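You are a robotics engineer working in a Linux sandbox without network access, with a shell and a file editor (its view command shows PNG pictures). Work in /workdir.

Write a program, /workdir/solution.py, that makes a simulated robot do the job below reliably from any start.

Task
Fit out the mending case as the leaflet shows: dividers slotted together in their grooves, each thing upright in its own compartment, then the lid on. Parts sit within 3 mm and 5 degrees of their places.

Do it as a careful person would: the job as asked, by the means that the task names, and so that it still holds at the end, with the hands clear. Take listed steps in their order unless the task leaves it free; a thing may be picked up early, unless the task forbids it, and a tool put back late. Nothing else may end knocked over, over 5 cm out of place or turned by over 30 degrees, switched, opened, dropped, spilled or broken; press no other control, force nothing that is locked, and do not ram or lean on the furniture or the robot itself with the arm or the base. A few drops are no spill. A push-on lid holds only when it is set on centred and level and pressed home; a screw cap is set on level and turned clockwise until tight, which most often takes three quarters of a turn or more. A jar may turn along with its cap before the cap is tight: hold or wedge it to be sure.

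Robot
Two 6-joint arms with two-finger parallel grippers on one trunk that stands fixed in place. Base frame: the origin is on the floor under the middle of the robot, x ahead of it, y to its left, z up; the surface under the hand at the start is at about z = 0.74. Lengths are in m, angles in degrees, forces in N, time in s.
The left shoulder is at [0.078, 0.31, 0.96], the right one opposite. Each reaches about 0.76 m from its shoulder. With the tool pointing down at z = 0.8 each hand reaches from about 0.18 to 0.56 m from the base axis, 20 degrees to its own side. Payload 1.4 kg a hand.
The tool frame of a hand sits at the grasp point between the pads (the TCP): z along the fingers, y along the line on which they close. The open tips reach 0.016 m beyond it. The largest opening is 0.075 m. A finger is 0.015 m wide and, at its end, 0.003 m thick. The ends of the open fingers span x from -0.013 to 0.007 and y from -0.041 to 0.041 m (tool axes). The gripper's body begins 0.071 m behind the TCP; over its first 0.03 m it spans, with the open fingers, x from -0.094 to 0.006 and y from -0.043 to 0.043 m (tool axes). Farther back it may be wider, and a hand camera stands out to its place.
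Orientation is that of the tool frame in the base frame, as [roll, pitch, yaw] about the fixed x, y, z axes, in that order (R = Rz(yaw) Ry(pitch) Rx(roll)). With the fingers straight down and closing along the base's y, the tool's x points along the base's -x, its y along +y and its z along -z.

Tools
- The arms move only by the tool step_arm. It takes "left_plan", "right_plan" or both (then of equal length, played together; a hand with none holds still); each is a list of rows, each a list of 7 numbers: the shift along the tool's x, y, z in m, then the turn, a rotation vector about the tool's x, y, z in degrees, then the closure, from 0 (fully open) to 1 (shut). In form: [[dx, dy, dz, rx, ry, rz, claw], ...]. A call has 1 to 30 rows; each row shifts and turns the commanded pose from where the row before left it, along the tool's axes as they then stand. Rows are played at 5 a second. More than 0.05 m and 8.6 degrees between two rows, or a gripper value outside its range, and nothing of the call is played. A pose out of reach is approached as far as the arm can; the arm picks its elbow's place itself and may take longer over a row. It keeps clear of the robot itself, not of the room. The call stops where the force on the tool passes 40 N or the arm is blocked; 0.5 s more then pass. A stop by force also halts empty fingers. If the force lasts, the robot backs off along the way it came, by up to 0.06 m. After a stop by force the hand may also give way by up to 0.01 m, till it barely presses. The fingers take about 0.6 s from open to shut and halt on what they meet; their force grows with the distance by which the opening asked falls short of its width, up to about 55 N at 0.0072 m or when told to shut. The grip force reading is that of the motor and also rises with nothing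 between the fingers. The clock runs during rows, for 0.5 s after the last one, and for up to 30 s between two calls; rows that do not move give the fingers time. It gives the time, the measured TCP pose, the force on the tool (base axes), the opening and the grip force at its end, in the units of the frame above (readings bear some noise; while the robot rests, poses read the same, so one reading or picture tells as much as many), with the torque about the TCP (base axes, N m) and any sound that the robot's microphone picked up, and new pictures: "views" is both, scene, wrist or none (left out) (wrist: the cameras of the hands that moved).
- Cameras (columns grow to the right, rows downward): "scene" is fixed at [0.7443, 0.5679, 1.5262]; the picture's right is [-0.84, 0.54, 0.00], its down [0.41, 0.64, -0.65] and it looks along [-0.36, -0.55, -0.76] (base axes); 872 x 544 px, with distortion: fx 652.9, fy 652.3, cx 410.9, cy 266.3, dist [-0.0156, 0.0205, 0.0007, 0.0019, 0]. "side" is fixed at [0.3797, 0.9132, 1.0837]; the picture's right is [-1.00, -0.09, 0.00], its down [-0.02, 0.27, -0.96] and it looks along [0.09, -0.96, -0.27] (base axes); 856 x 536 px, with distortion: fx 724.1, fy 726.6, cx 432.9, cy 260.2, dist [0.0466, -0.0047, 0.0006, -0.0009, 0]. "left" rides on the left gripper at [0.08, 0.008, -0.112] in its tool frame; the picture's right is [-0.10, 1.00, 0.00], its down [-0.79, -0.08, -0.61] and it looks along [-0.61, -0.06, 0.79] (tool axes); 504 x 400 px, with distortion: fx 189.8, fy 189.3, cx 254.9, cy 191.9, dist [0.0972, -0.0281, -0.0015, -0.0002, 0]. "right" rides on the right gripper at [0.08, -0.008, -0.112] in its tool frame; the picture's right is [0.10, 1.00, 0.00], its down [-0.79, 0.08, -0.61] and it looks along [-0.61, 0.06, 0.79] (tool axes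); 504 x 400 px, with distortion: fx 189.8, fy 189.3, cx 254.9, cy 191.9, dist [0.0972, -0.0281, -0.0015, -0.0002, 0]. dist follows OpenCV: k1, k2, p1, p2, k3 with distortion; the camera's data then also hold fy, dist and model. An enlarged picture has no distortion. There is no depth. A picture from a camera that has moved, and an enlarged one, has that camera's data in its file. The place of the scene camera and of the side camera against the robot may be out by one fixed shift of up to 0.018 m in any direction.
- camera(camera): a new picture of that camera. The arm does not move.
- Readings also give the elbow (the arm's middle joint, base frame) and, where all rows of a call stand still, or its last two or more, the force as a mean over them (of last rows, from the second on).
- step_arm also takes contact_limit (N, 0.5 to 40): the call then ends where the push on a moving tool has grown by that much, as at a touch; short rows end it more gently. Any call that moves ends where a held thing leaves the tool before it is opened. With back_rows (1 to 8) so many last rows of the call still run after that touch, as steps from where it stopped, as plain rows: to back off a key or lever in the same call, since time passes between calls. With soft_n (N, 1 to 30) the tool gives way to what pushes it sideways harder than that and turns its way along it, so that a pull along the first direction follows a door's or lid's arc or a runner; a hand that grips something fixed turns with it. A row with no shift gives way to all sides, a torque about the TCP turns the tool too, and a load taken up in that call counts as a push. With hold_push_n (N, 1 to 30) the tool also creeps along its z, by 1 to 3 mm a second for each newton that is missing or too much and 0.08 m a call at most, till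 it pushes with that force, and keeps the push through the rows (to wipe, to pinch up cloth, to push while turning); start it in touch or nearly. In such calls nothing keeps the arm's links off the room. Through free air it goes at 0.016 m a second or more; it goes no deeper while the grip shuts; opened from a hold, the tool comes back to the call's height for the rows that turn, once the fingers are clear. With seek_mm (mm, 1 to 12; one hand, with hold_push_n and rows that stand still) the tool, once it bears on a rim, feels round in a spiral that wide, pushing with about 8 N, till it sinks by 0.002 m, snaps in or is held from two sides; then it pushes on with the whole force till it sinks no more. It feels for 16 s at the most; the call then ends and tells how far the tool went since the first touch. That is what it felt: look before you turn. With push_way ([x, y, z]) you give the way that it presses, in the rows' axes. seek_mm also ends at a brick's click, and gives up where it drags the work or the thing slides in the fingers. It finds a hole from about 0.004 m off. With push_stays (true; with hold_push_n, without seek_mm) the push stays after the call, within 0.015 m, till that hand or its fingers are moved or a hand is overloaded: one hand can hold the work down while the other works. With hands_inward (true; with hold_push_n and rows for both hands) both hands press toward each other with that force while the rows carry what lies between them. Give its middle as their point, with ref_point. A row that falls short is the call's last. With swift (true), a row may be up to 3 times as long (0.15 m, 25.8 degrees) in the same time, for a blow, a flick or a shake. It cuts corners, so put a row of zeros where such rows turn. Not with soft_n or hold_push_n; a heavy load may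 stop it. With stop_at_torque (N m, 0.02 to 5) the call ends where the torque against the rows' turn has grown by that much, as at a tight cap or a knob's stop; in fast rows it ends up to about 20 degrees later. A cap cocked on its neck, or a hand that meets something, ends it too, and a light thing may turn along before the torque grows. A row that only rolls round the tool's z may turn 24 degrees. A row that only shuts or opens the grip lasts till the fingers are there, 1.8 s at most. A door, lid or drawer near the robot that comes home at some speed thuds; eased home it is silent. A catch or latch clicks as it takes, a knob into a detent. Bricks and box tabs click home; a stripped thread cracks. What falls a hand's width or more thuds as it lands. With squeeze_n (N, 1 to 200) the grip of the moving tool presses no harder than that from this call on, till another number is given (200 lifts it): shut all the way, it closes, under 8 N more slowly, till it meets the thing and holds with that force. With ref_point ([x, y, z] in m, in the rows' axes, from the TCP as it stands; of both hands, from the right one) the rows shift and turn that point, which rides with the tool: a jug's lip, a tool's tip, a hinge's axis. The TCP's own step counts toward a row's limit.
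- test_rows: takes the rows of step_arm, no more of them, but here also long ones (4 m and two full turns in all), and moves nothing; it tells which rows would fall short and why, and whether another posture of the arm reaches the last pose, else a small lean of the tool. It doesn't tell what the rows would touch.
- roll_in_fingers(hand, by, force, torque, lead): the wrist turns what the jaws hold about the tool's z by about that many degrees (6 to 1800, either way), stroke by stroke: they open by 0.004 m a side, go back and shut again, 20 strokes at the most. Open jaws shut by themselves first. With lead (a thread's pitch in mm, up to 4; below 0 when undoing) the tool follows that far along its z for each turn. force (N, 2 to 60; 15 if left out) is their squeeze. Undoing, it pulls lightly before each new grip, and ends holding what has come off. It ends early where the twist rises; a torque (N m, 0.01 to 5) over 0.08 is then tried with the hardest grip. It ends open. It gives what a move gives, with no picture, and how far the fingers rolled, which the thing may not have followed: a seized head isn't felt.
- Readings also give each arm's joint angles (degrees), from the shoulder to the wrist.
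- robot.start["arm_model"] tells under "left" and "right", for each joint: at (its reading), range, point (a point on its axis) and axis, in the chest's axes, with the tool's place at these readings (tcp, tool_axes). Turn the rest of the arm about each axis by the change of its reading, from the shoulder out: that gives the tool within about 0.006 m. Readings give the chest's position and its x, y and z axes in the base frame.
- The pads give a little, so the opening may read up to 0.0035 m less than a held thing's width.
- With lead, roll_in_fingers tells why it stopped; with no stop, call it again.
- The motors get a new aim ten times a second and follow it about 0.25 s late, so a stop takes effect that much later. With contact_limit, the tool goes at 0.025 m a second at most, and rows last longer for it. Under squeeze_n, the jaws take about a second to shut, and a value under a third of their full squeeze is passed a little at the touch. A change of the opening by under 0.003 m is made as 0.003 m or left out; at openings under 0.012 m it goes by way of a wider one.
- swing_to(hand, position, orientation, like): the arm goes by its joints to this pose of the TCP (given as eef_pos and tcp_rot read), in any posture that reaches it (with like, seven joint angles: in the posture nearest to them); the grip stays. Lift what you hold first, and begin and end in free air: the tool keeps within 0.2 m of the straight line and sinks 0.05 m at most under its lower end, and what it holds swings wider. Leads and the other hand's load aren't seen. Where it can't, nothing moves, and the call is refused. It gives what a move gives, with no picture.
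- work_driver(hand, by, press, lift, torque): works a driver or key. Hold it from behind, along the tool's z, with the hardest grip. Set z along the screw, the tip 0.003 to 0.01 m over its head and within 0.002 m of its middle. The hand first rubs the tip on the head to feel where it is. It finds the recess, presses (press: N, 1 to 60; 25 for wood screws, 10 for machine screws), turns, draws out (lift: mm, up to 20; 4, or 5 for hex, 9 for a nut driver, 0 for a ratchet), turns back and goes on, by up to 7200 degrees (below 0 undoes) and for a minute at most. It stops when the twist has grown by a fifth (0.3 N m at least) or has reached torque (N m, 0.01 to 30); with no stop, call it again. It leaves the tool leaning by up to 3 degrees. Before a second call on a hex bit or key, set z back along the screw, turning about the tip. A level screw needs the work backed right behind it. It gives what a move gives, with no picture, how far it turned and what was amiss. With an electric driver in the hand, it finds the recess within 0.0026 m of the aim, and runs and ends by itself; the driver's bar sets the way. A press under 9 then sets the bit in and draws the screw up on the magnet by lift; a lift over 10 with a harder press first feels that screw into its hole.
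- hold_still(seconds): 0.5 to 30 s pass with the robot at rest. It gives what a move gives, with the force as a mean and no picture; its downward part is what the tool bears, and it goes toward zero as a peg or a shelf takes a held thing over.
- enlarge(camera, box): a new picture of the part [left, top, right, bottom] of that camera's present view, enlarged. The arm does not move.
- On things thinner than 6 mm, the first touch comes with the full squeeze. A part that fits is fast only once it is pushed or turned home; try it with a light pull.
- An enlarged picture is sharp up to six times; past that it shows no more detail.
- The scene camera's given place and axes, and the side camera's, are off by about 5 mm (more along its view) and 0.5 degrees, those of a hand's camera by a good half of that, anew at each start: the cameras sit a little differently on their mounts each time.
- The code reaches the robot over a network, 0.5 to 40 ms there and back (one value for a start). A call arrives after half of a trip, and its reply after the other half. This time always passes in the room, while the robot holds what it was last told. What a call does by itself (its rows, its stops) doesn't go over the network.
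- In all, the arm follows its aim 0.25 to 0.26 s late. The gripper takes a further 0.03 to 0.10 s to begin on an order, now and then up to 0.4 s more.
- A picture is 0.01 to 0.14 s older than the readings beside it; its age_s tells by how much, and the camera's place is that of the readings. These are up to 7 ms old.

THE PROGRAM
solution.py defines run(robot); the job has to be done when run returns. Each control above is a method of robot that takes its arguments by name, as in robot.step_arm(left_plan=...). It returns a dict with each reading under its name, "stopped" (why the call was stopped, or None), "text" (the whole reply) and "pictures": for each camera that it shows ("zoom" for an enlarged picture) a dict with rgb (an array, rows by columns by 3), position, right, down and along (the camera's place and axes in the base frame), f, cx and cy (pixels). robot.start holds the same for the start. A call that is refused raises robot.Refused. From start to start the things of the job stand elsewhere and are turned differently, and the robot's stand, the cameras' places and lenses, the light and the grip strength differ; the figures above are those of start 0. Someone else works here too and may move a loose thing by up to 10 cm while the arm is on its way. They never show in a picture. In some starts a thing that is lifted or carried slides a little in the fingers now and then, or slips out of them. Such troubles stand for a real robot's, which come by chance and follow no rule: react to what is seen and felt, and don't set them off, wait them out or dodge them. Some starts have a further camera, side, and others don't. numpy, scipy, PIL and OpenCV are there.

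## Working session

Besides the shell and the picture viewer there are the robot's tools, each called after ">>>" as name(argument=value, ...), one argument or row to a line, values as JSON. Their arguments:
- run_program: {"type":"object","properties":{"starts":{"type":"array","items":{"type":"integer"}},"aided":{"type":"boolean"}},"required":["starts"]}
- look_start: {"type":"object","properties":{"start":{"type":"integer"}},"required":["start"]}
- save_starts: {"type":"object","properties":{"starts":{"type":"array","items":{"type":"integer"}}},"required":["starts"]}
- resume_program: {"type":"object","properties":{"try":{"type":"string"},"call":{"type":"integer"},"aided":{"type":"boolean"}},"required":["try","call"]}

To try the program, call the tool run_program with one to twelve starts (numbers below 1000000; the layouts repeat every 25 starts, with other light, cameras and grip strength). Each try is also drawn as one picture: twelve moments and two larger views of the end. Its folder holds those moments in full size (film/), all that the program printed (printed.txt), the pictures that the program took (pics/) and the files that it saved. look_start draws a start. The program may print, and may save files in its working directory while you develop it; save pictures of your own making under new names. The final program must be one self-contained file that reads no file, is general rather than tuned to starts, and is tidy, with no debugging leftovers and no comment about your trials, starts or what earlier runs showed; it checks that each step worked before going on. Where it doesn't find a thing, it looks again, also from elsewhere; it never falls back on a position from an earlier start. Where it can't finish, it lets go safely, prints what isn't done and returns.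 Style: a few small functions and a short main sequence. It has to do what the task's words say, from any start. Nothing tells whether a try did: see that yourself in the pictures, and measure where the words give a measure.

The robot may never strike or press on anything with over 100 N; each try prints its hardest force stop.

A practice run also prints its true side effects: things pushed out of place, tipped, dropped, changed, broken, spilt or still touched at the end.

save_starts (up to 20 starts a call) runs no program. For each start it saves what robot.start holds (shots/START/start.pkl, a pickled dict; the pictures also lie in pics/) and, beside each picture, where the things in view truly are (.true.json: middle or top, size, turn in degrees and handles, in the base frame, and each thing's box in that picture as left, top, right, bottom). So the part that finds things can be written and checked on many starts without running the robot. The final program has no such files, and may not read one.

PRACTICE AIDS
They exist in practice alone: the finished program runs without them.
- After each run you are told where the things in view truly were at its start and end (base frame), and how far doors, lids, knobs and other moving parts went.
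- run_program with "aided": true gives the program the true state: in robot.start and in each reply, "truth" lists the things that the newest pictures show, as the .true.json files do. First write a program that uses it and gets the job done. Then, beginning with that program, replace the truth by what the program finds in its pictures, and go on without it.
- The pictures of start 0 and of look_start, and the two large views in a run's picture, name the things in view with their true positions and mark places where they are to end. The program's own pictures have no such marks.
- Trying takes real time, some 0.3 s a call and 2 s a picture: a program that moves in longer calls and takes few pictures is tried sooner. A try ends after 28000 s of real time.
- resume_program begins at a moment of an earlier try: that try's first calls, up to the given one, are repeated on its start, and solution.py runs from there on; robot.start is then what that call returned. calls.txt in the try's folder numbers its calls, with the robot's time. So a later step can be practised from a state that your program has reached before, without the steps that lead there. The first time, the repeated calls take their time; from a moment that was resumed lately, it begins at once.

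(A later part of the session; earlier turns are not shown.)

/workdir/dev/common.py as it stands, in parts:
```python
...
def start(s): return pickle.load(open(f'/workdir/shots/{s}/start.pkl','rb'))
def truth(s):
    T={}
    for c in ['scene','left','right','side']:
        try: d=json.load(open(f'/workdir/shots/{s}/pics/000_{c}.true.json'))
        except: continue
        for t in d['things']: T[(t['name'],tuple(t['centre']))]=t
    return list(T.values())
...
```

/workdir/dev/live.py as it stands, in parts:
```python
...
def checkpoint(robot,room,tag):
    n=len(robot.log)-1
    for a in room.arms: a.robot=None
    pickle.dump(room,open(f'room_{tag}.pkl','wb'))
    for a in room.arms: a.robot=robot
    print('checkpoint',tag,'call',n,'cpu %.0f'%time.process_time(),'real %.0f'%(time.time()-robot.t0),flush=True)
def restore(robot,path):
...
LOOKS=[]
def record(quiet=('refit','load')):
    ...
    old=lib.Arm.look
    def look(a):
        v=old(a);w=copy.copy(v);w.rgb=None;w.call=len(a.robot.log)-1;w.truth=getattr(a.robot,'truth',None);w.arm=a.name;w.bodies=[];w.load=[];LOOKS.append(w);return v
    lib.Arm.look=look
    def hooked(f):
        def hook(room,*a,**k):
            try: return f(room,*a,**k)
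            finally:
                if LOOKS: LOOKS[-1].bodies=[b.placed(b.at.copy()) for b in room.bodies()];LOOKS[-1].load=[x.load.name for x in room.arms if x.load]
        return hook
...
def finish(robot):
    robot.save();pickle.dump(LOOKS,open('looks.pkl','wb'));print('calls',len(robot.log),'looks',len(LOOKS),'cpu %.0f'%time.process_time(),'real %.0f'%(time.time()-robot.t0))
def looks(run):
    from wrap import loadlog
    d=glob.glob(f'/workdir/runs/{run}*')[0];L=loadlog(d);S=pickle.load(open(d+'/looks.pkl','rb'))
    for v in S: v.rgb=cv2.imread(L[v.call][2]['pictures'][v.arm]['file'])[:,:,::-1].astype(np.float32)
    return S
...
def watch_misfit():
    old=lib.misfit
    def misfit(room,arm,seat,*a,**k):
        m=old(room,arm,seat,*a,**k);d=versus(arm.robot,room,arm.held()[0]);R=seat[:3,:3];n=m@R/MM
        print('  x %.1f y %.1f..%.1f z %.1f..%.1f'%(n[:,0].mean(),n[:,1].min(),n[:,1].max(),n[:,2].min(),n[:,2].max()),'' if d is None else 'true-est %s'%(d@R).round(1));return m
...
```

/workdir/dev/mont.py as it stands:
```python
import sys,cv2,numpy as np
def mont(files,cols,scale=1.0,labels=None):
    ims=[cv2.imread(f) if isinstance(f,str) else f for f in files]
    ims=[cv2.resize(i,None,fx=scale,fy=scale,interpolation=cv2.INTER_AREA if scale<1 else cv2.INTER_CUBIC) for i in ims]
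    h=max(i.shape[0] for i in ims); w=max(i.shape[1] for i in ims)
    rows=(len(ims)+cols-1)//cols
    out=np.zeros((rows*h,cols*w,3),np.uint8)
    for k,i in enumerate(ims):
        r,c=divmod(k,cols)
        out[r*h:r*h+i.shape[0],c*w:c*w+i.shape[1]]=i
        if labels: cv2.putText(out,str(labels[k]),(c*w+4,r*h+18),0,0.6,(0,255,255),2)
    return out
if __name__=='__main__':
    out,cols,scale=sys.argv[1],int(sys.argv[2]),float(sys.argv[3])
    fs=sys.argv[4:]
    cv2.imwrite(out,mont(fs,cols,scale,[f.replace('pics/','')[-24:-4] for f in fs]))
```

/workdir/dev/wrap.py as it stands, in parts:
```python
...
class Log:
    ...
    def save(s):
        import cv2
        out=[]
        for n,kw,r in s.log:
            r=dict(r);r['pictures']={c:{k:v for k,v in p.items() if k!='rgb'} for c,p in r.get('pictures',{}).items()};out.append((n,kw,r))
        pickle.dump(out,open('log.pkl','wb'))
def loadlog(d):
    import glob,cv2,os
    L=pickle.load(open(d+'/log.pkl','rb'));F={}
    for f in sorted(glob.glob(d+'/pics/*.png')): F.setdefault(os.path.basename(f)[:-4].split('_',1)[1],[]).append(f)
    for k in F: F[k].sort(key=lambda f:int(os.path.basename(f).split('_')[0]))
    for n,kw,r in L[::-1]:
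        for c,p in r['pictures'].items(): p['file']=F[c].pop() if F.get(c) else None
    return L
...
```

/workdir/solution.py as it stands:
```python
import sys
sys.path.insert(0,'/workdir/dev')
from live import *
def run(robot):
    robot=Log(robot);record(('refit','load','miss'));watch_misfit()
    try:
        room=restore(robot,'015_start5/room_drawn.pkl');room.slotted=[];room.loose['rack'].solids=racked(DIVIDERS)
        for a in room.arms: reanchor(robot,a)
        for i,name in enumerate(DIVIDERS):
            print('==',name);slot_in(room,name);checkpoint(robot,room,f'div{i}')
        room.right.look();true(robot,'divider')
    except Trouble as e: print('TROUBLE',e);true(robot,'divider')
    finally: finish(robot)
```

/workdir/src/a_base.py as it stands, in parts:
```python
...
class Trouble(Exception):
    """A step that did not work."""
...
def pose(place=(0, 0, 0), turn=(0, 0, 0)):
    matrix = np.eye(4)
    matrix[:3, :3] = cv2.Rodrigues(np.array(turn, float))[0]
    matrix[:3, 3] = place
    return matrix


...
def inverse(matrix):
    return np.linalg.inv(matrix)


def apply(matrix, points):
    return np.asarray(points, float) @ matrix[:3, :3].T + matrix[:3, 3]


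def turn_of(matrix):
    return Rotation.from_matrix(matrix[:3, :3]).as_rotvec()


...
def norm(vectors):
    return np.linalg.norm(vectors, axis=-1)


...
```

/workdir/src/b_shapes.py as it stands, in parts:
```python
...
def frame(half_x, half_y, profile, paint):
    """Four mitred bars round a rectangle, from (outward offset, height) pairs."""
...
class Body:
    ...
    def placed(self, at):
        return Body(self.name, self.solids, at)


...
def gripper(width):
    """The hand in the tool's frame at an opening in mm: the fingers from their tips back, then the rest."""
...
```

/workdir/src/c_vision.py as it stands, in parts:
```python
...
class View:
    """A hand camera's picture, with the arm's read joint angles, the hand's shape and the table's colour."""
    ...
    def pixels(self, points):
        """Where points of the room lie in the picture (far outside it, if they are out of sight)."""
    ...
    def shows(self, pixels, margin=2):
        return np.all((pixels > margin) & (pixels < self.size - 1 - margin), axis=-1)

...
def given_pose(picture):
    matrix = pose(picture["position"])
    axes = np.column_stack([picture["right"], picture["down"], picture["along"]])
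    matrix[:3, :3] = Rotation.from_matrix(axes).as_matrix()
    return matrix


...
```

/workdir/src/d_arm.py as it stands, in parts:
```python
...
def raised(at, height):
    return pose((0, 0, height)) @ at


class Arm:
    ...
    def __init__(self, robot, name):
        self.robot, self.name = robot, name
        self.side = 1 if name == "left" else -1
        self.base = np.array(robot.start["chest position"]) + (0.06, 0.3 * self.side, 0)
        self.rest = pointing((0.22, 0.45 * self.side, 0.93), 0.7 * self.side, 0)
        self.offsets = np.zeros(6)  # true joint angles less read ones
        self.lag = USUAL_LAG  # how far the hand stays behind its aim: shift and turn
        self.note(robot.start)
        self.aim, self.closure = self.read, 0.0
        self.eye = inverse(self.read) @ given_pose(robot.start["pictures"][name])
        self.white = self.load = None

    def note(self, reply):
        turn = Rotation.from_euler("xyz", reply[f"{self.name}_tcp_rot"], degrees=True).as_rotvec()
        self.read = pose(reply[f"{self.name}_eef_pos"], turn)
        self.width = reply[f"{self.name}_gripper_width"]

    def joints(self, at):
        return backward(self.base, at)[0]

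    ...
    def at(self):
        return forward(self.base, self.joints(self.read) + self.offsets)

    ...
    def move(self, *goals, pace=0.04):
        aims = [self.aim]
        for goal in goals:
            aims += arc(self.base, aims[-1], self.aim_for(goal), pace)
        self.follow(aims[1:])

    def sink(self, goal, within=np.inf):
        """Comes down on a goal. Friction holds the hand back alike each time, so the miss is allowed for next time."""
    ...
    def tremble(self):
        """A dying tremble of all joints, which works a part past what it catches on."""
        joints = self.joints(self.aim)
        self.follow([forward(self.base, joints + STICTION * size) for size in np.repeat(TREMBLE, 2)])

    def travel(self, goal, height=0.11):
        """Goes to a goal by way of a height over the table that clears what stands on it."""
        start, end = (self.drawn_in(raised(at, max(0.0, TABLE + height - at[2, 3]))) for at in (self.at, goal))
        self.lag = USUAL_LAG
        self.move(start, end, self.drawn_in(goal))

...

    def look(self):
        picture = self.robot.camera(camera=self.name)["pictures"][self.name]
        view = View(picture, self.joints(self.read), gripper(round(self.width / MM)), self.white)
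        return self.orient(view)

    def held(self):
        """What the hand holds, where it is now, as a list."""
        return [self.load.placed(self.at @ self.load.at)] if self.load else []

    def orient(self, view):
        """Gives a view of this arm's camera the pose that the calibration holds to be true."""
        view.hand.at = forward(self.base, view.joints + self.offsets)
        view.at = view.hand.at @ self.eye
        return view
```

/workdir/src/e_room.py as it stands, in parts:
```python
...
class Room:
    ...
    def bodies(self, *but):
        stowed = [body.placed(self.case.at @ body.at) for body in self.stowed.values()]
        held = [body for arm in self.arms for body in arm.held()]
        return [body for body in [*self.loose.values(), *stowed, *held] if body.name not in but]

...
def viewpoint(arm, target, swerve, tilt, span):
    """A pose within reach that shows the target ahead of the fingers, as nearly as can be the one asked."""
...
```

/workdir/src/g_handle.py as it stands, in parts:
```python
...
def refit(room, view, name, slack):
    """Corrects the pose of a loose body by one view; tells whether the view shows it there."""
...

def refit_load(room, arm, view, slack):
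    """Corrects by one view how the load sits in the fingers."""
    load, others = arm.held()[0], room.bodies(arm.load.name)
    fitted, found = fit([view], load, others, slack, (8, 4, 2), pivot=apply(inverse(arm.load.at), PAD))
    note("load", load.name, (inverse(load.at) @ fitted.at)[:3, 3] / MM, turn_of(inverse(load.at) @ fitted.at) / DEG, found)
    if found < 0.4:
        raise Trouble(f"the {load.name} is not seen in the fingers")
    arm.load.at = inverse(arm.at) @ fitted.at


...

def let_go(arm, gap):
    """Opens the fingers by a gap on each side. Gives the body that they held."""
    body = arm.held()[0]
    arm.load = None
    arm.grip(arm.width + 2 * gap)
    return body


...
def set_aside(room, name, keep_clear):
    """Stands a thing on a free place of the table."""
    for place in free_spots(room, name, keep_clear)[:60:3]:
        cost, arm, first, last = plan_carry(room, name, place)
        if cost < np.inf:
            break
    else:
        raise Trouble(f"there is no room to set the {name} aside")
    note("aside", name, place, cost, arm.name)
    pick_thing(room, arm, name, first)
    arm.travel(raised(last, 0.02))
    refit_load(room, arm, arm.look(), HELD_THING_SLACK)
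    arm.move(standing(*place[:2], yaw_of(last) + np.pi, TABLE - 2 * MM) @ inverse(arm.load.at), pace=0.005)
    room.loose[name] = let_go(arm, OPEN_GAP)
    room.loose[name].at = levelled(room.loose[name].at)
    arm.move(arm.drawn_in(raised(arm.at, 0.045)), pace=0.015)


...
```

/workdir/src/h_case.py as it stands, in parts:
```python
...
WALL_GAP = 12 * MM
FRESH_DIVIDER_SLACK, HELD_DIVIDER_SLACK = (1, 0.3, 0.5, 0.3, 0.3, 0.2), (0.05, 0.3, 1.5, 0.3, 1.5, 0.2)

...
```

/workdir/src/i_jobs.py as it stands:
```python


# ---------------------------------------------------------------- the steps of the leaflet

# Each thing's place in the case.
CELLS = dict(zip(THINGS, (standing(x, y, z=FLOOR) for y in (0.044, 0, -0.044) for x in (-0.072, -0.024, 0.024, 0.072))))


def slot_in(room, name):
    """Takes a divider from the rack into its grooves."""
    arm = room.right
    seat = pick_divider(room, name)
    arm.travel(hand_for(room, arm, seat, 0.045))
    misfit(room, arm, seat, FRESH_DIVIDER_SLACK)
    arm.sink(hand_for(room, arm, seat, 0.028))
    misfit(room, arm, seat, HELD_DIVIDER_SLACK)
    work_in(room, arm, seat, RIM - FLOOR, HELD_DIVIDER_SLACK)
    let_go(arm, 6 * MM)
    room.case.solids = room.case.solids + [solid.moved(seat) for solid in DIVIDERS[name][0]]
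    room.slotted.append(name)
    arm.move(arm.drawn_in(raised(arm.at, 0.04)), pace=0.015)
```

>>> resume_program(
  try="015_start5",
  call=89,
  aided=true,
)

```text
start 5: the program ran to its end; ended at 446 s after 151 calls; force stops 0; side effects: mc short3 is still touched; picture: runs/024_start5/film.png
truly, at the start (base frame, m): mending case middle [0.574, 0.069, 0.754], turned -81.0 degrees; long divider middle [0.525, -0.12, 0.757], turned 178.0 degrees; long divider middle [0.523, -0.19, 0.757], turned 178.0 degrees; short divider middle [0.527, -0.085, 0.757], turned 178.0 degrees; short divider middle [0.524, -0.155, 0.757], turned 178.0 degrees; short divider middle [0.522, -0.225, 0.757], turned 178.0 degrees; grey darning wool middle [0.4, 0.139, 0.761], turned -26.0 degrees; brown darning wool middle [0.397, 0.321, 0.761], turned 147.0 degrees; blue darning wool middle [0.381, -0.198, 0.761], turned -95.0 degrees; black darning wool middle [0.345, -0.127, 0.761], turned 42.0 degrees; red button tube middle [0.338, 0.173, 0.762], turned 1.0 degrees; white button tube middle [0.334, 0.371, 0.762], turned 14.0 degrees; green button tube middle [0.607, -0.297, 0.762], turned 166.0 degrees; purple needle case middle [0.318, -0.029, 0.763], turned 86.0 degrees; orange pin pot middle [0.382, 0.251, 0.758], turned -36.0 degrees; yellow beeswax block middle [0.304, 0.233, 0.757], turned -147.0 degrees
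truly, at the end (base frame, m): mending case middle [0.48, 0.072, 0.754], turned -81.0 degrees; long divider middle [0.502, 0.076, 0.757], turned -81.0 degrees; long divider middle [0.459, 0.069, 0.757], turned -81.0 degrees; short divider middle [0.48, 0.073, 0.757], turned -171.0 degrees; short divider middle [0.473, 0.12, 0.757], turned -171.0 degrees; short divider middle [0.522, -0.227, 0.757], turned 178.0 degrees; grey darning wool middle [0.306, 0.101, 0.761], turned -40.0 degrees; brown darning wool middle [0.397, 0.321, 0.761], turned 147.0 degrees; blue darning wool middle [0.381, -0.198, 0.761], turned -95.0 degrees; red button tube middle [0.338, 0.173, 0.762], turned 1.0 degrees; white button tube middle [0.334, 0.371, 0.762], turned 14.0 degrees; green button tube middle [0.607, -0.297, 0.762], turned 166.0 degrees; purple needle case middle [0.318, -0.029, 0.763], turned 86.0 degrees; orange pin pot middle [0.382, 0.251, 0.758], turned -36.0 degrees; yellow beeswax block middle [0.304, 0.233, 0.757], turned -147.0 degrees; pink chalk shaker middle [0.339, 0.039, 0.76], turned -171.0 degrees
5 -0.5  0.3]
  x 1.3 y -0.7..-0.2 z 21.1..21.6 true-est [ 1.2 -0.2  0.7]
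  x 2.1 y -2.4..-0.9 z 20.8..21.7 true-est [ 1.2 -0.2  0.8]
  x 0.7 y -0.0..0.4 z 20.1..20.8 true-est [ 0.8 -0.7  0.5]
  x -0.6 y -0.3..0.3 z 15.6..16.0 true-est [ 1.1 -0.4  0.2]
  x -0.3 y -0.5..-0.1 z -0.4..-0.3 true-est [-0.1  0.1  0.3]
checkpoint div0 call 45 cpu 3 real 63
== second long divider
grip second long divider 3.00
  x -1.5 y -2.5..-1.9 z 45.4..45.9 true-est [-0.5 -0.3 -0.7]
  x -1.4 y -1.3..-0.6 z 27.6..28.5 true-est [-1.4 -0.3 -1. ]
  x 0.2 y 0.2..0.5 z 15.6..16.6 true-est [-0.8 -0.  -0.1]
  x 0.7 y -0.3..0.0 z 0.5..1.5 true-est [-1.4 -0.5  0. ]
checkpoint div1 call 64 cpu 5 real 88
== first short divider
grip first short divider 3.20
  x -0.7 y 2.8..3.3 z 45.4..47.3 true-est [-0.  -0.9 -0.3]
  x -2.1 y 1.4..2.2 z 27.2..27.6 true-est [ 0.2 -0.5 -0.4]
  x 3.4 y 0.6..0.9 z 20.9..22.4 true-est [-0.3 -0.3 -0.7]
  x 1.4 y -0.5..-0.1 z 21.0..22.2 true-est [-0.5  0.1 -0.6]
  x -0.2 y 0.0..0.2 z 15.5..15.8 true-est [ 0.2 -0.1 -0.6]
  x 0.4 y -0.2..0.2 z 0.3..0.3 true-est [-0.4 -0.  -0.3]
checkpoint div2 call 94 cpu 7 real 129
== second short divider
grip second short divider 3.20
  x 0.8 y -0.3..0.2 z 45.4..45.6 true-est [ 1.6 -0.8 -0.5]
  x 1.0 y -0.1..0.5 z 28.9..29.1 true-est [ 1.6 -0.  -1. ]
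  x 2.7 y 1.2..1.6 z 20.8..23.0 true-est [ 0.9 -0.4 -0.9]
  x -0.3 y 0.3..0.6 z 21.8..22.5 true-est [ 0.9  0.  -1.2]
  x -0.3 y 1.0..1.2 z 22.5..23.3 true-est [ 0.9 -0.6 -0.9]
  x 1.6 y 3.5..4.2 z 22.4..23.6 true-est [ 1.4 -0.7 -1. ]
  x 3.2 y 1.7..2.1 z 21.7..23.3 true-est [ 1.6 -0.1 -0.5]
  x -0.5 y -0.5..-0.0 z 21.7..22.7 true-est [ 0.9 -0.2 -1.2]
  x -0.2 y 0.4..0.7 z 22.3..22.7 true-est [ 1.8 -0.2 -1.5]
  x -1.2 y -0.3..-0.2 z 13.2..13.3 true-est [ 1.6 -0.2 -1.3]
  x -0.9 y 0.1..0.3 z 1.4..1.6 true-est [ 1.4 -0.7 -1.5]
  x -0.9 y -0.1..0.5 z 1.0..1.5 true-est [ 0.4 -0.6 -1.3]
  x -1.0 y 0.2..0.7 z 1.1..1.6 true-est [ 1.5  0.1 -1.3]
  x -0.9 y 0.2..0.8 z 1.3..1.7 true-est [ 1.5 -0.  -1.5]
  x -1.0 y 0.2..0.8 z 1.2..2.0 true-est [ 1.5 -0.  -1.6]
TROUBLE the second short divider does not go home
   TRUE long divider [-0.5 22.4 17. ] yaw 0.0 {'tilt': 0, 'foot_top_z': [0.746, 0.768]}
   TRUE long divider [ -0.3 -21.2  17. ] yaw 0.0 {'tilt': 0, 'foot_top_z': [0.746, 0.768]}
   TRUE short divider [-1.   0.2 17. ] yaw 0.0 {'tilt': 0, 'foot_top_z': [0.746, 0.768]}
   TRUE short divider [-48.5   0.6  17. ] yaw 0.0 {'tilt': 0, 'foot_top_z': [0.746, 0.768]}
calls 152 looks 41 cpu 12 real 216
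```

```bash
cd /workdir; dev/py - <<'EOF'
from lib import *
for s in range(0,40,2):
    p=start(s)['pictures']['scene'];v=View(p);C=[t for t in truth(s) if t['name']=='mending case'][0]['centre']
    P=np.array([(.35,-.12,.77),(.35,.2,.77),(.58,-.12,.77),(.58,.2,.77)])
    print(s,np.array(p['position']),np.array(p['along']),v.size,'%.0f'%p['f'],v.shows(v.pixels(P)).astype(int),'side' in start(s)['pictures'])
EOF
```

```text
0 [0.74 0.57 1.53] [-0.36 -0.55 -0.76] [872 544] 653 [1 1 1 1] True
2 [ 0.82 -0.65  1.49] [-0.33  0.7  -0.63] [872 544] 751 [1 1 1 1] True
4 [ 0.8  -0.29  1.62] [-0.37  0.34 -0.87] [872 544] 685 [1 1 1 1] True
6 [ 0.75 -0.46  1.55] [-0.31  0.49 -0.81] [872 544] 713 [1 1 1 1] True
8 [ 0.86 -0.7   1.36] [-0.5   0.66 -0.56] [872 544] 673 [1 1 1 1] True
10 [ 0.18 -0.52  1.61] [ 0.26  0.52 -0.82] [872 544] 525 [1 1 1 1] True
12 [0.27 0.84 1.36] [ 0.2  -0.77 -0.6 ] [872 544] 619 [1 1 1 1] True
14 [0.46 0.84 1.44] [ 0.02 -0.73 -0.68] [872 544] 600 [1 1 1 1] True
16 [0.08 0.73 1.46] [ 0.28 -0.62 -0.73] [872 544] 614 [1 1 1 1] True
18 [0.73 0.56 1.52] [-0.36 -0.59 -0.73] [872 544] 655 [1 1 1 1] True
20 [ 0.04 -0.97  1.55] [ 0.26  0.78 -0.57] [872 544] 751 [1 1 1 1] True
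22 [0.63 0.81 1.53] [-0.15 -0.66 -0.74] [872 544] 557 [1 1 1 1] True
24 [0.33 0.77 1.41] [ 0.11 -0.72 -0.68] [872 544] 581 [1 1 1 1] True
26 [0.04 0.94 1.62] [ 0.26 -0.71 -0.65] [872 544] 751 [1 1 1 1] True
28 [-0.03  1.1   1.61] [ 0.34 -0.72 -0.61] [872 544] 751 [1 1 1 1] True
30 [0.34 0.74 1.47] [ 0.13 -0.72 -0.68] [872 544] 576 [1 1 1 1] True
32 [0.87 0.43 1.53] [-0.46 -0.47 -0.75] [872 544] 716 [1 1 1 1] True
34 [-0.11  1.11  1.63] [ 0.35 -0.71 -0.61] [872 544] 751 [1 1 1 1] True
36 [0.19 0.78 1.38] [ 0.32 -0.74 -0.59] [872 544] 707 [1 1 1 1] True
38 [ 0.73 -0.49  1.58] [-0.35  0.39 -0.85] [872 544] 701 [1 1 1 1] True
```

View /workdir/runs/024_start5/film.png

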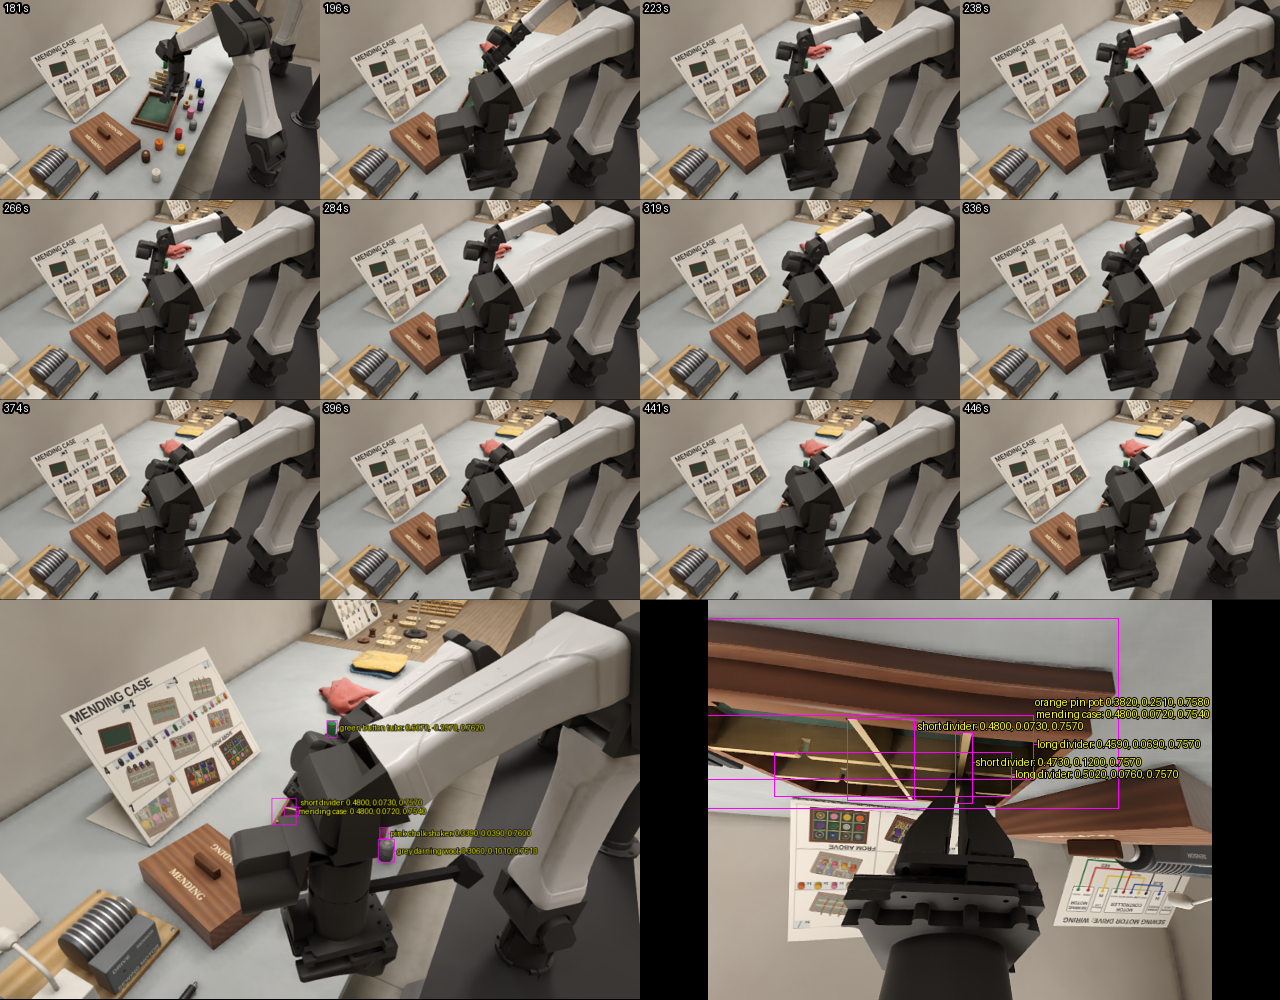

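```bash
cd /workdir; dev/py - <<'EOF'
from live import *
from wrap import loadlog
L=loadlog('runs/019_start5')
for i,(n,k,r) in enumerate(L):
    if n=='enlarge':
        print(k);print(r['pictures']);print(L[i-1][2]['pictures']);print(cv2.imread(r['pictures']['zoom']['file']).shape);break
F=[r['pictures']['zoom']['file'] for n,k,r in L if n=='enlarge']
cv2.imwrite('view/m.png',mont(F,3,.7))
EOF
```

```text
{'camera': 'right', 'box': [223, 83, 323, 163]}
{'zoom': {'position': array([ 0.53, -0.07,  0.82]), 'right': array([-0.96, -0.22, -0.18]), 'down': array([-0.21,  0.14,  0.97]), 'along': array([-0.19,  0.96, -0.18]), 'f': 967.4, 'cx': 161.5, 'cy': 540.3, 'age_s': 0.042, 'file': 'runs/019_start5/pics/148_zoom.png'}}
{'right': {'position': array([ 0.53, -0.07,  0.82]), 'right': array([-0.96, -0.22, -0.18]), 'down': array([-0.21,  0.14,  0.97]), 'along': array([-0.19,  0.96, -0.18]), 'f': 189.8, 'cx': 254.9, 'cy': 191.9, 'fy': 189.3, 'dist': array([ 0.1 , -0.03, -0.  , -0.  ,  0.  ]), 'model': 'radial', 'age_s': 0.046, 'file': 'runs/019_start5/pics/147_right.png'}}
(396, 504, 3)
```

View /workdir/view/m.png

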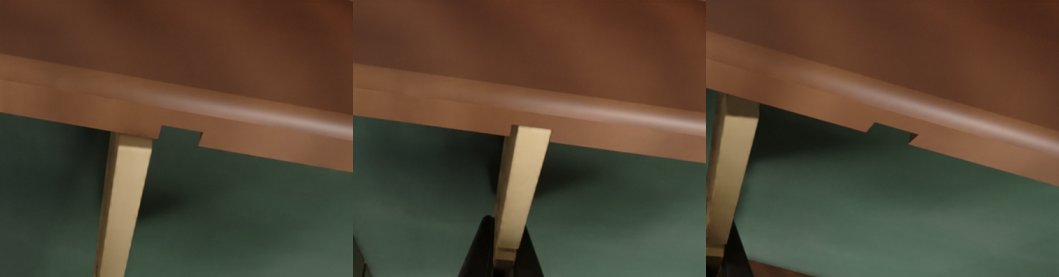

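```bash
cd /workdir; python3 - <<'EOF'
p='/workdir/src/d_arm.py';s=open(p).read()
old=s[s.index('    def look(self'):s.index('    def held(')]
new='''    def look(self, points=None):
        """A new view; if points are given, an enlarged one of them."""
        if points is None:
            picture = self.robot.camera(camera=self.name)["pictures"][self.name]
        else:
            pixels = np.clip(self.camera.pixels(apply(inverse(self.at @ self.eye), points)), 8, self.camera.size - 8)
            box = np.append(pixels.min(0) - 8, pixels.max(0) + 8).astype(int).tolist()
            picture = self.robot.enlarge(camera=self.name, box=box)["pictures"]["zoom"]
        return self.orient(View(picture, self.joints(self.read), gripper(round(self.width / MM)), self.white))

'''
s=s.replace(old,new)
s=s.replace('''        self.eye = inverse(self.read) @ given_pose(robot.start["pictures"][name])
''','''        self.camera = View(robot.start["pictures"][name])
        self.eye, self.camera.at = inverse(self.read) @ self.camera.at, np.eye(4)
''')
open(p,'w').write(s)

p='/workdir/src/g_handle.py';s=open(p).read()
old=s[s.index('def refit_load('):s.index('def let_go')]
new='''def refit_load(room, arm, views, slack):
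    """Corrects by some views how the load sits in the fingers."""
    load, others = arm.held()[0], room.bodies(arm.load.name)
    fitted, found = fit(views, load, others, slack, (8, 4, 2, 1.5), pivot=apply(inverse(arm.load.at), PAD))
    note("load", load.name, (inverse(load.at) @ fitted.at)[:3, 3] / MM, turn_of(inverse(load.at) @ fitted.at) / DEG, found)
    if found < 0.4:
        raise Trouble(f"the {load.name} is not seen in the fingers")
    arm.load.at = inverse(arm.at) @ fitted.at


CASE_SLACK = (8, 8, 6, 2, 2, 3)
SHIFTS = np.array([0, 0, 0, -0.5, 0.5, 0, -1, 1, 0, -0.5, 0.5, -1.5, 1.5, 0, -1, 1, -2, 2, 0, 0]) * MM


def watch(room, arm, swerve):
    """Brings an arm's camera to where it sees the case from the side, clear of the other hand."""
    arm.travel(viewpoint(arm, room.case.at[:3, 3], swerve, 35, 0.42))


def side_view(room, arm):
    """An enlarged view of the case and of what is over it, with the case taken to stand where it is known to."""
    view = arm.look(apply(room.case.at, list(itertools.product((-0.11, 0.11), (-0.08, 0.08), (0, 0.08)))))
    case, found = fit([view], room.case, room.bodies("case"), CASE_SLACK, (14, 7, 3, 2, 1.5))
    note("side", (case.at - room.case.at)[:3, 3] / MM, turn_of(inverse(room.case.at) @ case.at) / DEG, found)
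    if found < 0.3:
        raise Trouble("the case is not where it was")
    view.at, view.hand.at = (room.case.at @ inverse(case.at) @ at for at in (view.at, view.hand.at))
    return view


def offsets(room, arm, seat):
    """How far each corner of the load is from where it would be at a pose in the case's frame."""
    corners = np.concatenate([solid.corners for solid in arm.load.solids])
    return apply(inverse(room.case.at) @ arm.held()[0].at, corners) - apply(seat, corners)


def misfit(room, arm, seat, slack, watcher=None):
    """The load's offsets from a seat by new views: the hand's own, and the watching arm's if there is one."""
    views = [arm.look()]
    if not refit(room, views[0], "case", CASE_SLACK):
        raise Trouble("the case is not where it was")
    refit_load(room, arm, views + ([side_view(room, watcher)] if watcher else []), slack)
    return offsets(room, arm, seat)


def hand_for(room, arm, seat, height=0.0):
    """The hand's pose that has the load at a height over a pose in the case's frame."""
    return room.case.at @ raised(seat, height) @ inverse(arm.load.at)


def find_mouth(room, arm, seat, mouth, measure):
    """Pecks with the load at a close-fitting seat until it is in the seat's mouth, so high over the seat."""
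    for shift in SHIFTS:
        aim = seat @ pose((shift, 0, 0))
        arm.sink(hand_for(room, arm, aim, mouth + 4 * MM), 0.9 * MM)
        if norm(measure(aim)[:, :2]).max() < 1.3 * MM:
            arm.move(hand_for(room, arm, aim, mouth - 8 * MM), pace=0.005)
            note("landed", offsets(room, arm, seat).mean(0) / MM)
            if offsets(room, arm, seat)[:, 2].mean() < mouth - 4 * MM:
                return
    raise Trouble(f"the {arm.load.name} does not go in")


def work_in(room, arm, seat, mouth, measure):
    """Works the load into a close-fitting seat and down to its bottom."""
    find_mouth(room, arm, seat, mouth, measure)
    for attempt, push in enumerate(np.array([6, 6, 10, 16, 22]) * MM):
        arm.move(hand_for(room, arm, seat, -push), pace=0.005)
        if attempt:
            arm.tremble()
        heights = measure(seat)[:, 2]
        if heights.mean() < 1.2 * MM and heights.max() < 2.2 * MM:
            return
    raise Trouble(f"the {arm.load.name} does not go home")


'''
s=s.replace(old,new).replace("refit_load(room, arm, arm.look(), HELD","refit_load(room, arm, [arm.look()], HELD")
open(p,'w').write(s)
p='/workdir/src/h_case.py';s=open(p).read()
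s=s.replace("FRESH_DIVIDER_SLACK, HELD_DIVIDER_SLACK = (1, 0.3, 0.5, 0.3, 0.3, 0.2), (0.05, 0.3, 1.5, 0.3, 1.5, 0.2)","HELD_DIVIDER_SLACK = (2, 0.3, 2, 0.3, 2, 0.2)")
open(p,'w').write(s)
p='/workdir/src/i_jobs.py';s=open(p).read()
old=s[s.index("    misfit(room, arm, seat, FRESH"):s.index("    let_go(arm, 6")]
s=s.replace(old,'''    watch(room, room.left, -20)
    measure = functools.partial(misfit, room, arm, slack=HELD_DIVIDER_SLACK, watcher=room.left)
    measure(seat)
    work_in(room, arm, seat, RIM - FLOOR, measure)
''')
open(p,'w').write(s)
p='/workdir/dev/live.py';s=open(p).read()
s=s.replace("def look(a):\n        v=old(a);","def look(a,*p):\n        v=old(a,*p);")
s=s.replace("w=copy.copy(v);w.rgb=None;","w=copy.copy(v);w.rgb=None;w.live=v;")
s=s.replace("if LOOKS: LOOKS[-1].bodies=[b.placed(b.at.copy()) for b in room.bodies()];LOOKS[-1].load=[x.load.name for x in room.arms if x.load]",
"""for w in LOOKS[-2:]:
                    if w is LOOKS[-1] or w.call==LOOKS[-1].call-1: w.at=w.live.at;w.bodies=[b.placed(b.at.copy()) for b in room.bodies()];w.load=[x.load.name for x in room.arms if x.load]
                for w in LOOKS[-8:-2]: w.live=None""")
s=s.replace("    robot.save();pickle","    for w in LOOKS: w.live=None\n    robot.save();pickle")
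s=s.replace("L[v.call][2]['pictures'][v.arm]['file']","[*L[v.call][2]['pictures'].values()][0]['file']")
s=s.replace("    for a in room.arms: a.robot=robot\n    return room","""    for a in room.arms:
        a.robot=robot
        if not hasattr(a,'camera'): a.camera=View(start(5)['pictures'][a.name]);a.camera.at=np.eye(4)
    return room""")
s=s.replace("def misfit(room,arm,seat,*a,**k):\n        m=old(room,arm,seat,*a,**k)","def misfit(room,arm,seat,*a,**k):\n        m=old(room,arm,seat,*a,**k)")
open(p,'w').write(s)
EOF
sed -i "s/record(('refit','load','miss'))/record(('refit','load','miss','side'))/" solution.py
```

```text
(no output)
```

>>> resume_program(
  try="015_start5",
  call=89,
  aided=true,
)

```text
start 5: the program ran to its end; ended at 434 s after 148 calls; force stops 0; side effects: none; picture: runs/025_start5/film.png
truly, at the start (base frame, m): mending case middle [0.574, 0.069, 0.754], turned -81.0 degrees; long divider middle [0.525, -0.12, 0.757], turned 178.0 degrees; long divider middle [0.523, -0.19, 0.757], turned 178.0 degrees; short divider middle [0.527, -0.085, 0.757], turned 178.0 degrees; short divider middle [0.524, -0.155, 0.757], turned 178.0 degrees; short divider middle [0.522, -0.225, 0.757], turned 178.0 degrees; grey darning wool middle [0.4, 0.139, 0.761], turned -26.0 degrees; brown darning wool middle [0.397, 0.321, 0.761], turned 147.0 degrees; blue darning wool middle [0.381, -0.198, 0.761], turned -95.0 degrees; black darning wool middle [0.345, -0.127, 0.761], turned 42.0 degrees; red button tube middle [0.338, 0.173, 0.762], turned 1.0 degrees; white button tube middle [0.334, 0.371, 0.762], turned 14.0 degrees; green button tube middle [0.607, -0.297, 0.762], turned 166.0 degrees; purple needle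 case middle [0.318, -0.029, 0.763], turned 86.0 degrees; orange pin pot middle [0.382, 0.251, 0.758], turned -36.0 degrees; yellow beeswax block middle [0.304, 0.233, 0.757], turned -147.0 degrees
truly, at the end (base frame, m): mending case middle [0.479, 0.072, 0.754], turned -81.0 degrees; long divider middle [0.501, 0.075, 0.757], turned -81.0 degrees; long divider middle [0.457, 0.068, 0.757], turned -81.0 degrees; short divider middle [0.479, 0.072, 0.757], turned -171.0 degrees; short divider middle [0.472, 0.119, 0.757], turned -171.0 degrees; short divider middle [0.487, 0.024, 0.757], turned -171.0 degrees; grey darning wool middle [0.306, 0.101, 0.761], turned -40.0 degrees; brown darning wool middle [0.397, 0.321, 0.761], turned 147.0 degrees; blue darning wool middle [0.381, -0.198, 0.761], turned -95.0 degrees; black darning wool middle [0.345, -0.127, 0.761], turned 42.0 degrees; red button tube middle [0.338, 0.173, 0.762], turned 1.0 degrees; white button tube middle [0.334, 0.371, 0.762], turned 14.0 degrees; green button tube middle [0.607, -0.297, 0.762], turned 166.0 degrees; purple needle case middle [0.318, -0.029, 0.763], turned 86.0 degrees; orange pin pot middle [0.382, 0.251, 0.758], turned -36.0 degrees; yellow beeswax block middle [0.304, 0.233, 0.757], turned -147.0 degrees
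== first long divider
grip first long divider 3.20
  x -4.7 y 0.4..3.5 z 39.5..42.5 true-est [-0.6 -0.4  0. ]
  x 0.5 y -0.5..-0.3 z 25.8..26.4 true-est [ 0.   0.  -0.1]
landed [ 0.4  1.2 16.9]
  x 1.6 y -0.3..-0.3 z 0.4..1.0 true-est [-1.1 -0.1 -0.7]
checkpoint div0 call 28 cpu 3 real 37
== second long divider
grip second long divider 3.20
  x -1.4 y -1.5..-0.4 z 44.7..46.0 true-est [-0.4 -0.5 -0.3]
  x 1.1 y -0.5..-0.4 z 27.3..27.5 true-est [-0.8 -0.4 -0.4]
landed [-0.6  0.1 15. ]
  x 0.2 y 0.2..0.4 z -0.1..0.2 true-est [-0.7  0.1 -0. ]
checkpoint div1 call 52 cpu 5 real 68
== first short divider
grip first short divider 3.00
  x 0.2 y 1.7..2.2 z 42.9..43.8 true-est [-0.  -1.  -0.4]
  x -0.3 y 0.6..1.1 z 25.6..26.2 true-est [ 0.3 -0.9  0.1]
landed [-1.2  0.7 21.8]
  x -0.5 y 0.4..1.2 z 26.5..27.2 true-est [ 0.5 -0.8  0.2]
  x -0.0 y 0.4..0.8 z 27.3..27.5 true-est [ 0.  -0.6 -0.4]
landed [-0.3 -0.  13.2]
  x 0.3 y -0.0..0.4 z -0.2..0.1 true-est [-0.3 -0.2  0.1]
checkpoint div2 call 83 cpu 9 real 105
== second short divider
grip second short divider 3.20
  x 1.5 y -0.8..-0.5 z 42.8..43.4 true-est [-0.1  0.  -0.1]
  x 0.3 y 0.0..0.2 z 27.3..27.4 true-est [ 0.2 -0.6 -0.3]
landed [ 0.1  0.1 13.7]
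  x 0.0 y 0.1..0.3 z -0.2..0.5 true-est [ 0.4 -0.7 -0.1]
checkpoint div3 call 106 cpu 12 real 134
== third short divider
grip third short divider 3.00
  x 3.3 y -1.3..-0.5 z 42.2..43.0 true-est [ 1.  -0.4 -0.6]
  x -0.6 y 1.5..1.7 z 27.0..27.1 true-est [ 1.4 -0.3 -0. ]
  x -0.2 y 1.4..1.8 z 26.4..26.5 true-est [ 0.9 -0.3 -0.5]
  x -0.5 y 1.2..1.5 z 24.7..24.9 true-est [1.2 0.  0.2]
  x -0.7 y 0.5..0.8 z 26.0..26.2 true-est [ 0.8 -0.1 -0.1]
landed [ 0.9 -0.5 13.2]
  x -0.5 y -0.4..0.1 z 0.0..1.1 true-est [ 0.8 -0.5 -0.6]
checkpoint div4 call 147 cpu 16 real 193
   TRUE long divider [ 0.5 22.2 17. ] yaw 0.0 {'tilt': 0, 'foot_top_z': [0.746, 0.768]}
   TRUE long divider [  0.5 -22.4  17. ] yaw 0.0 {'tilt': 0, 'foot_top_z': [0.746, 0.768]}
   TRUE short divider [-0. -0. 17.] yaw 0.0 {'tilt': 0, 'foot_top_z': [0.746, 0.768]}
   TRUE short divider [-47.5   0.4  17. ] yaw 0.0 {'tilt': 0, 'foot_top_z': [0.746, 0.768]}
   TRUE short divider [48.7  0.4 17. ] yaw 0.0 {'tilt': 0, 'foot_top_z': [0.746, 0.768]}
calls 149 looks 51 cpu 16 real 193
```

```bash
cd /workdir; head -c 1800 runs/025_start5/printed.txt; grep side runs/025_start5/notes.txt | head -8
```

```text
== first long divider
grip first long divider 3.20
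  x -4.7 y 0.4..3.5 z 39.5..42.5 true-est [-0.6 -0.4  0. ]
  x 0.5 y -0.5..-0.3 z 25.8..26.4 true-est [ 0.   0.  -0.1]
landed [ 0.4  1.2 16.9]
  x 1.6 y -0.3..-0.3 z 0.4..1.0 true-est [-1.1 -0.1 -0.7]
checkpoint div0 call 28 cpu 3 real 37
== second long divider
grip second long divider 3.20
  x -1.4 y -1.5..-0.4 z 44.7..46.0 true-est [-0.4 -0.5 -0.3]
  x 1.1 y -0.5..-0.4 z 27.3..27.5 true-est [-0.8 -0.4 -0.4]
landed [-0.6  0.1 15. ]
  x 0.2 y 0.2..0.4 z -0.1..0.2 true-est [-0.7  0.1 -0. ]
checkpoint div1 call 52 cpu 5 real 68
== first short divider
grip first short divider 3.00
  x 0.2 y 1.7..2.2 z 42.9..43.8 true-est [-0.  -1.  -0.4]
  x -0.3 y 0.6..1.1 z 25.6..26.2 true-est [ 0.3 -0.9  0.1]
landed [-1.2  0.7 21.8]
  x -0.5 y 0.4..1.2 z 26.5..27.2 true-est [ 0.5 -0.8  0.2]
  x -0.0 y 0.4..0.8 z 27.3..27.5 true-est [ 0.  -0.6 -0.4]
landed [-0.3 -0.  13.2]
  x 0.3 y -0.0..0.4 z -0.2..0.1 true-est [-0.3 -0.2  0.1]
checkpoint div2 call 83 cpu 9 real 105
== second short divider
grip second short divider 3.20
  x 1.5 y -0.8..-0.5 z 42.8..43.4 true-est [-0.1  0.  -0.1]
  x 0.3 y 0.0..0.2 z 27.3..27.4 true-est [ 0.2 -0.6 -0.3]
landed [ 0.1  0.1 13.7]
  x 0.0 y 0.1..0.3 z -0.2..0.5 true-est [ 0.4 -0.7 -0.1]
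checkpoint div3 call 106 cpu 12 real 134
== third short divider
grip third short divider 3.00
  x 3.3 y -1.3..-0.5 z 42.2..43.0 true-est [ 1.  -0.4 -0.6]
  x -0.6 y 1.5..1.7 z 27.0..27.1 true-est [ 1.4 -0.3 -0. ]
  x -0.2 y 1.4..1.8 z 26.4..26.5 true-est [ 0.9 -0.3 -0.5]
  x -0.5 y 1.2..1.5 z 24.7..24.9 true-est [1.2 0.  0.2]
  x -0.7 y 0.5..0.8 z 26.0..26.2 true-est [ 0.8 -0.1 -0.1]
landed [ 0.9 -0.5 13.2]
  x -0.5 y -0.4..0.1 z 0.0..1.1 true-est [ 0.8 -0.5 -0.6]
checkpoint div4 call 147 cpu 16 real 193
   TRUE long divider[3] side [-0.5 -5.6 -5.2] [-0.744 -0.794 -0.365] 0.96
[5] side [ 0.9 -4.2 -3.2] [-0.499 -0.638 -0.298] 0.93
[7] side [ 0.8 -3.8 -2.5] [-0.355 -0.675 -0.245] 0.89
[11] side [ 1.6 -4.3 -3.4] [ 0.365 -0.446 -0.146] 0.95
[13] side [ 1.8 -3.7 -2. ] [ 0.362 -0.432 -0.152] 0.91
[15] side [ 1.6 -3.6 -1.7] [ 0.221 -0.547 -0.117] 0.87
[19] side [ 1.6 -1.8 -2.7] [ 0.605 -0.298 -0.171] 0.94
[21] side [ 1.1 -0.8 -2. ] [ 0.798 -0.211  0.04 ] 0.84
```

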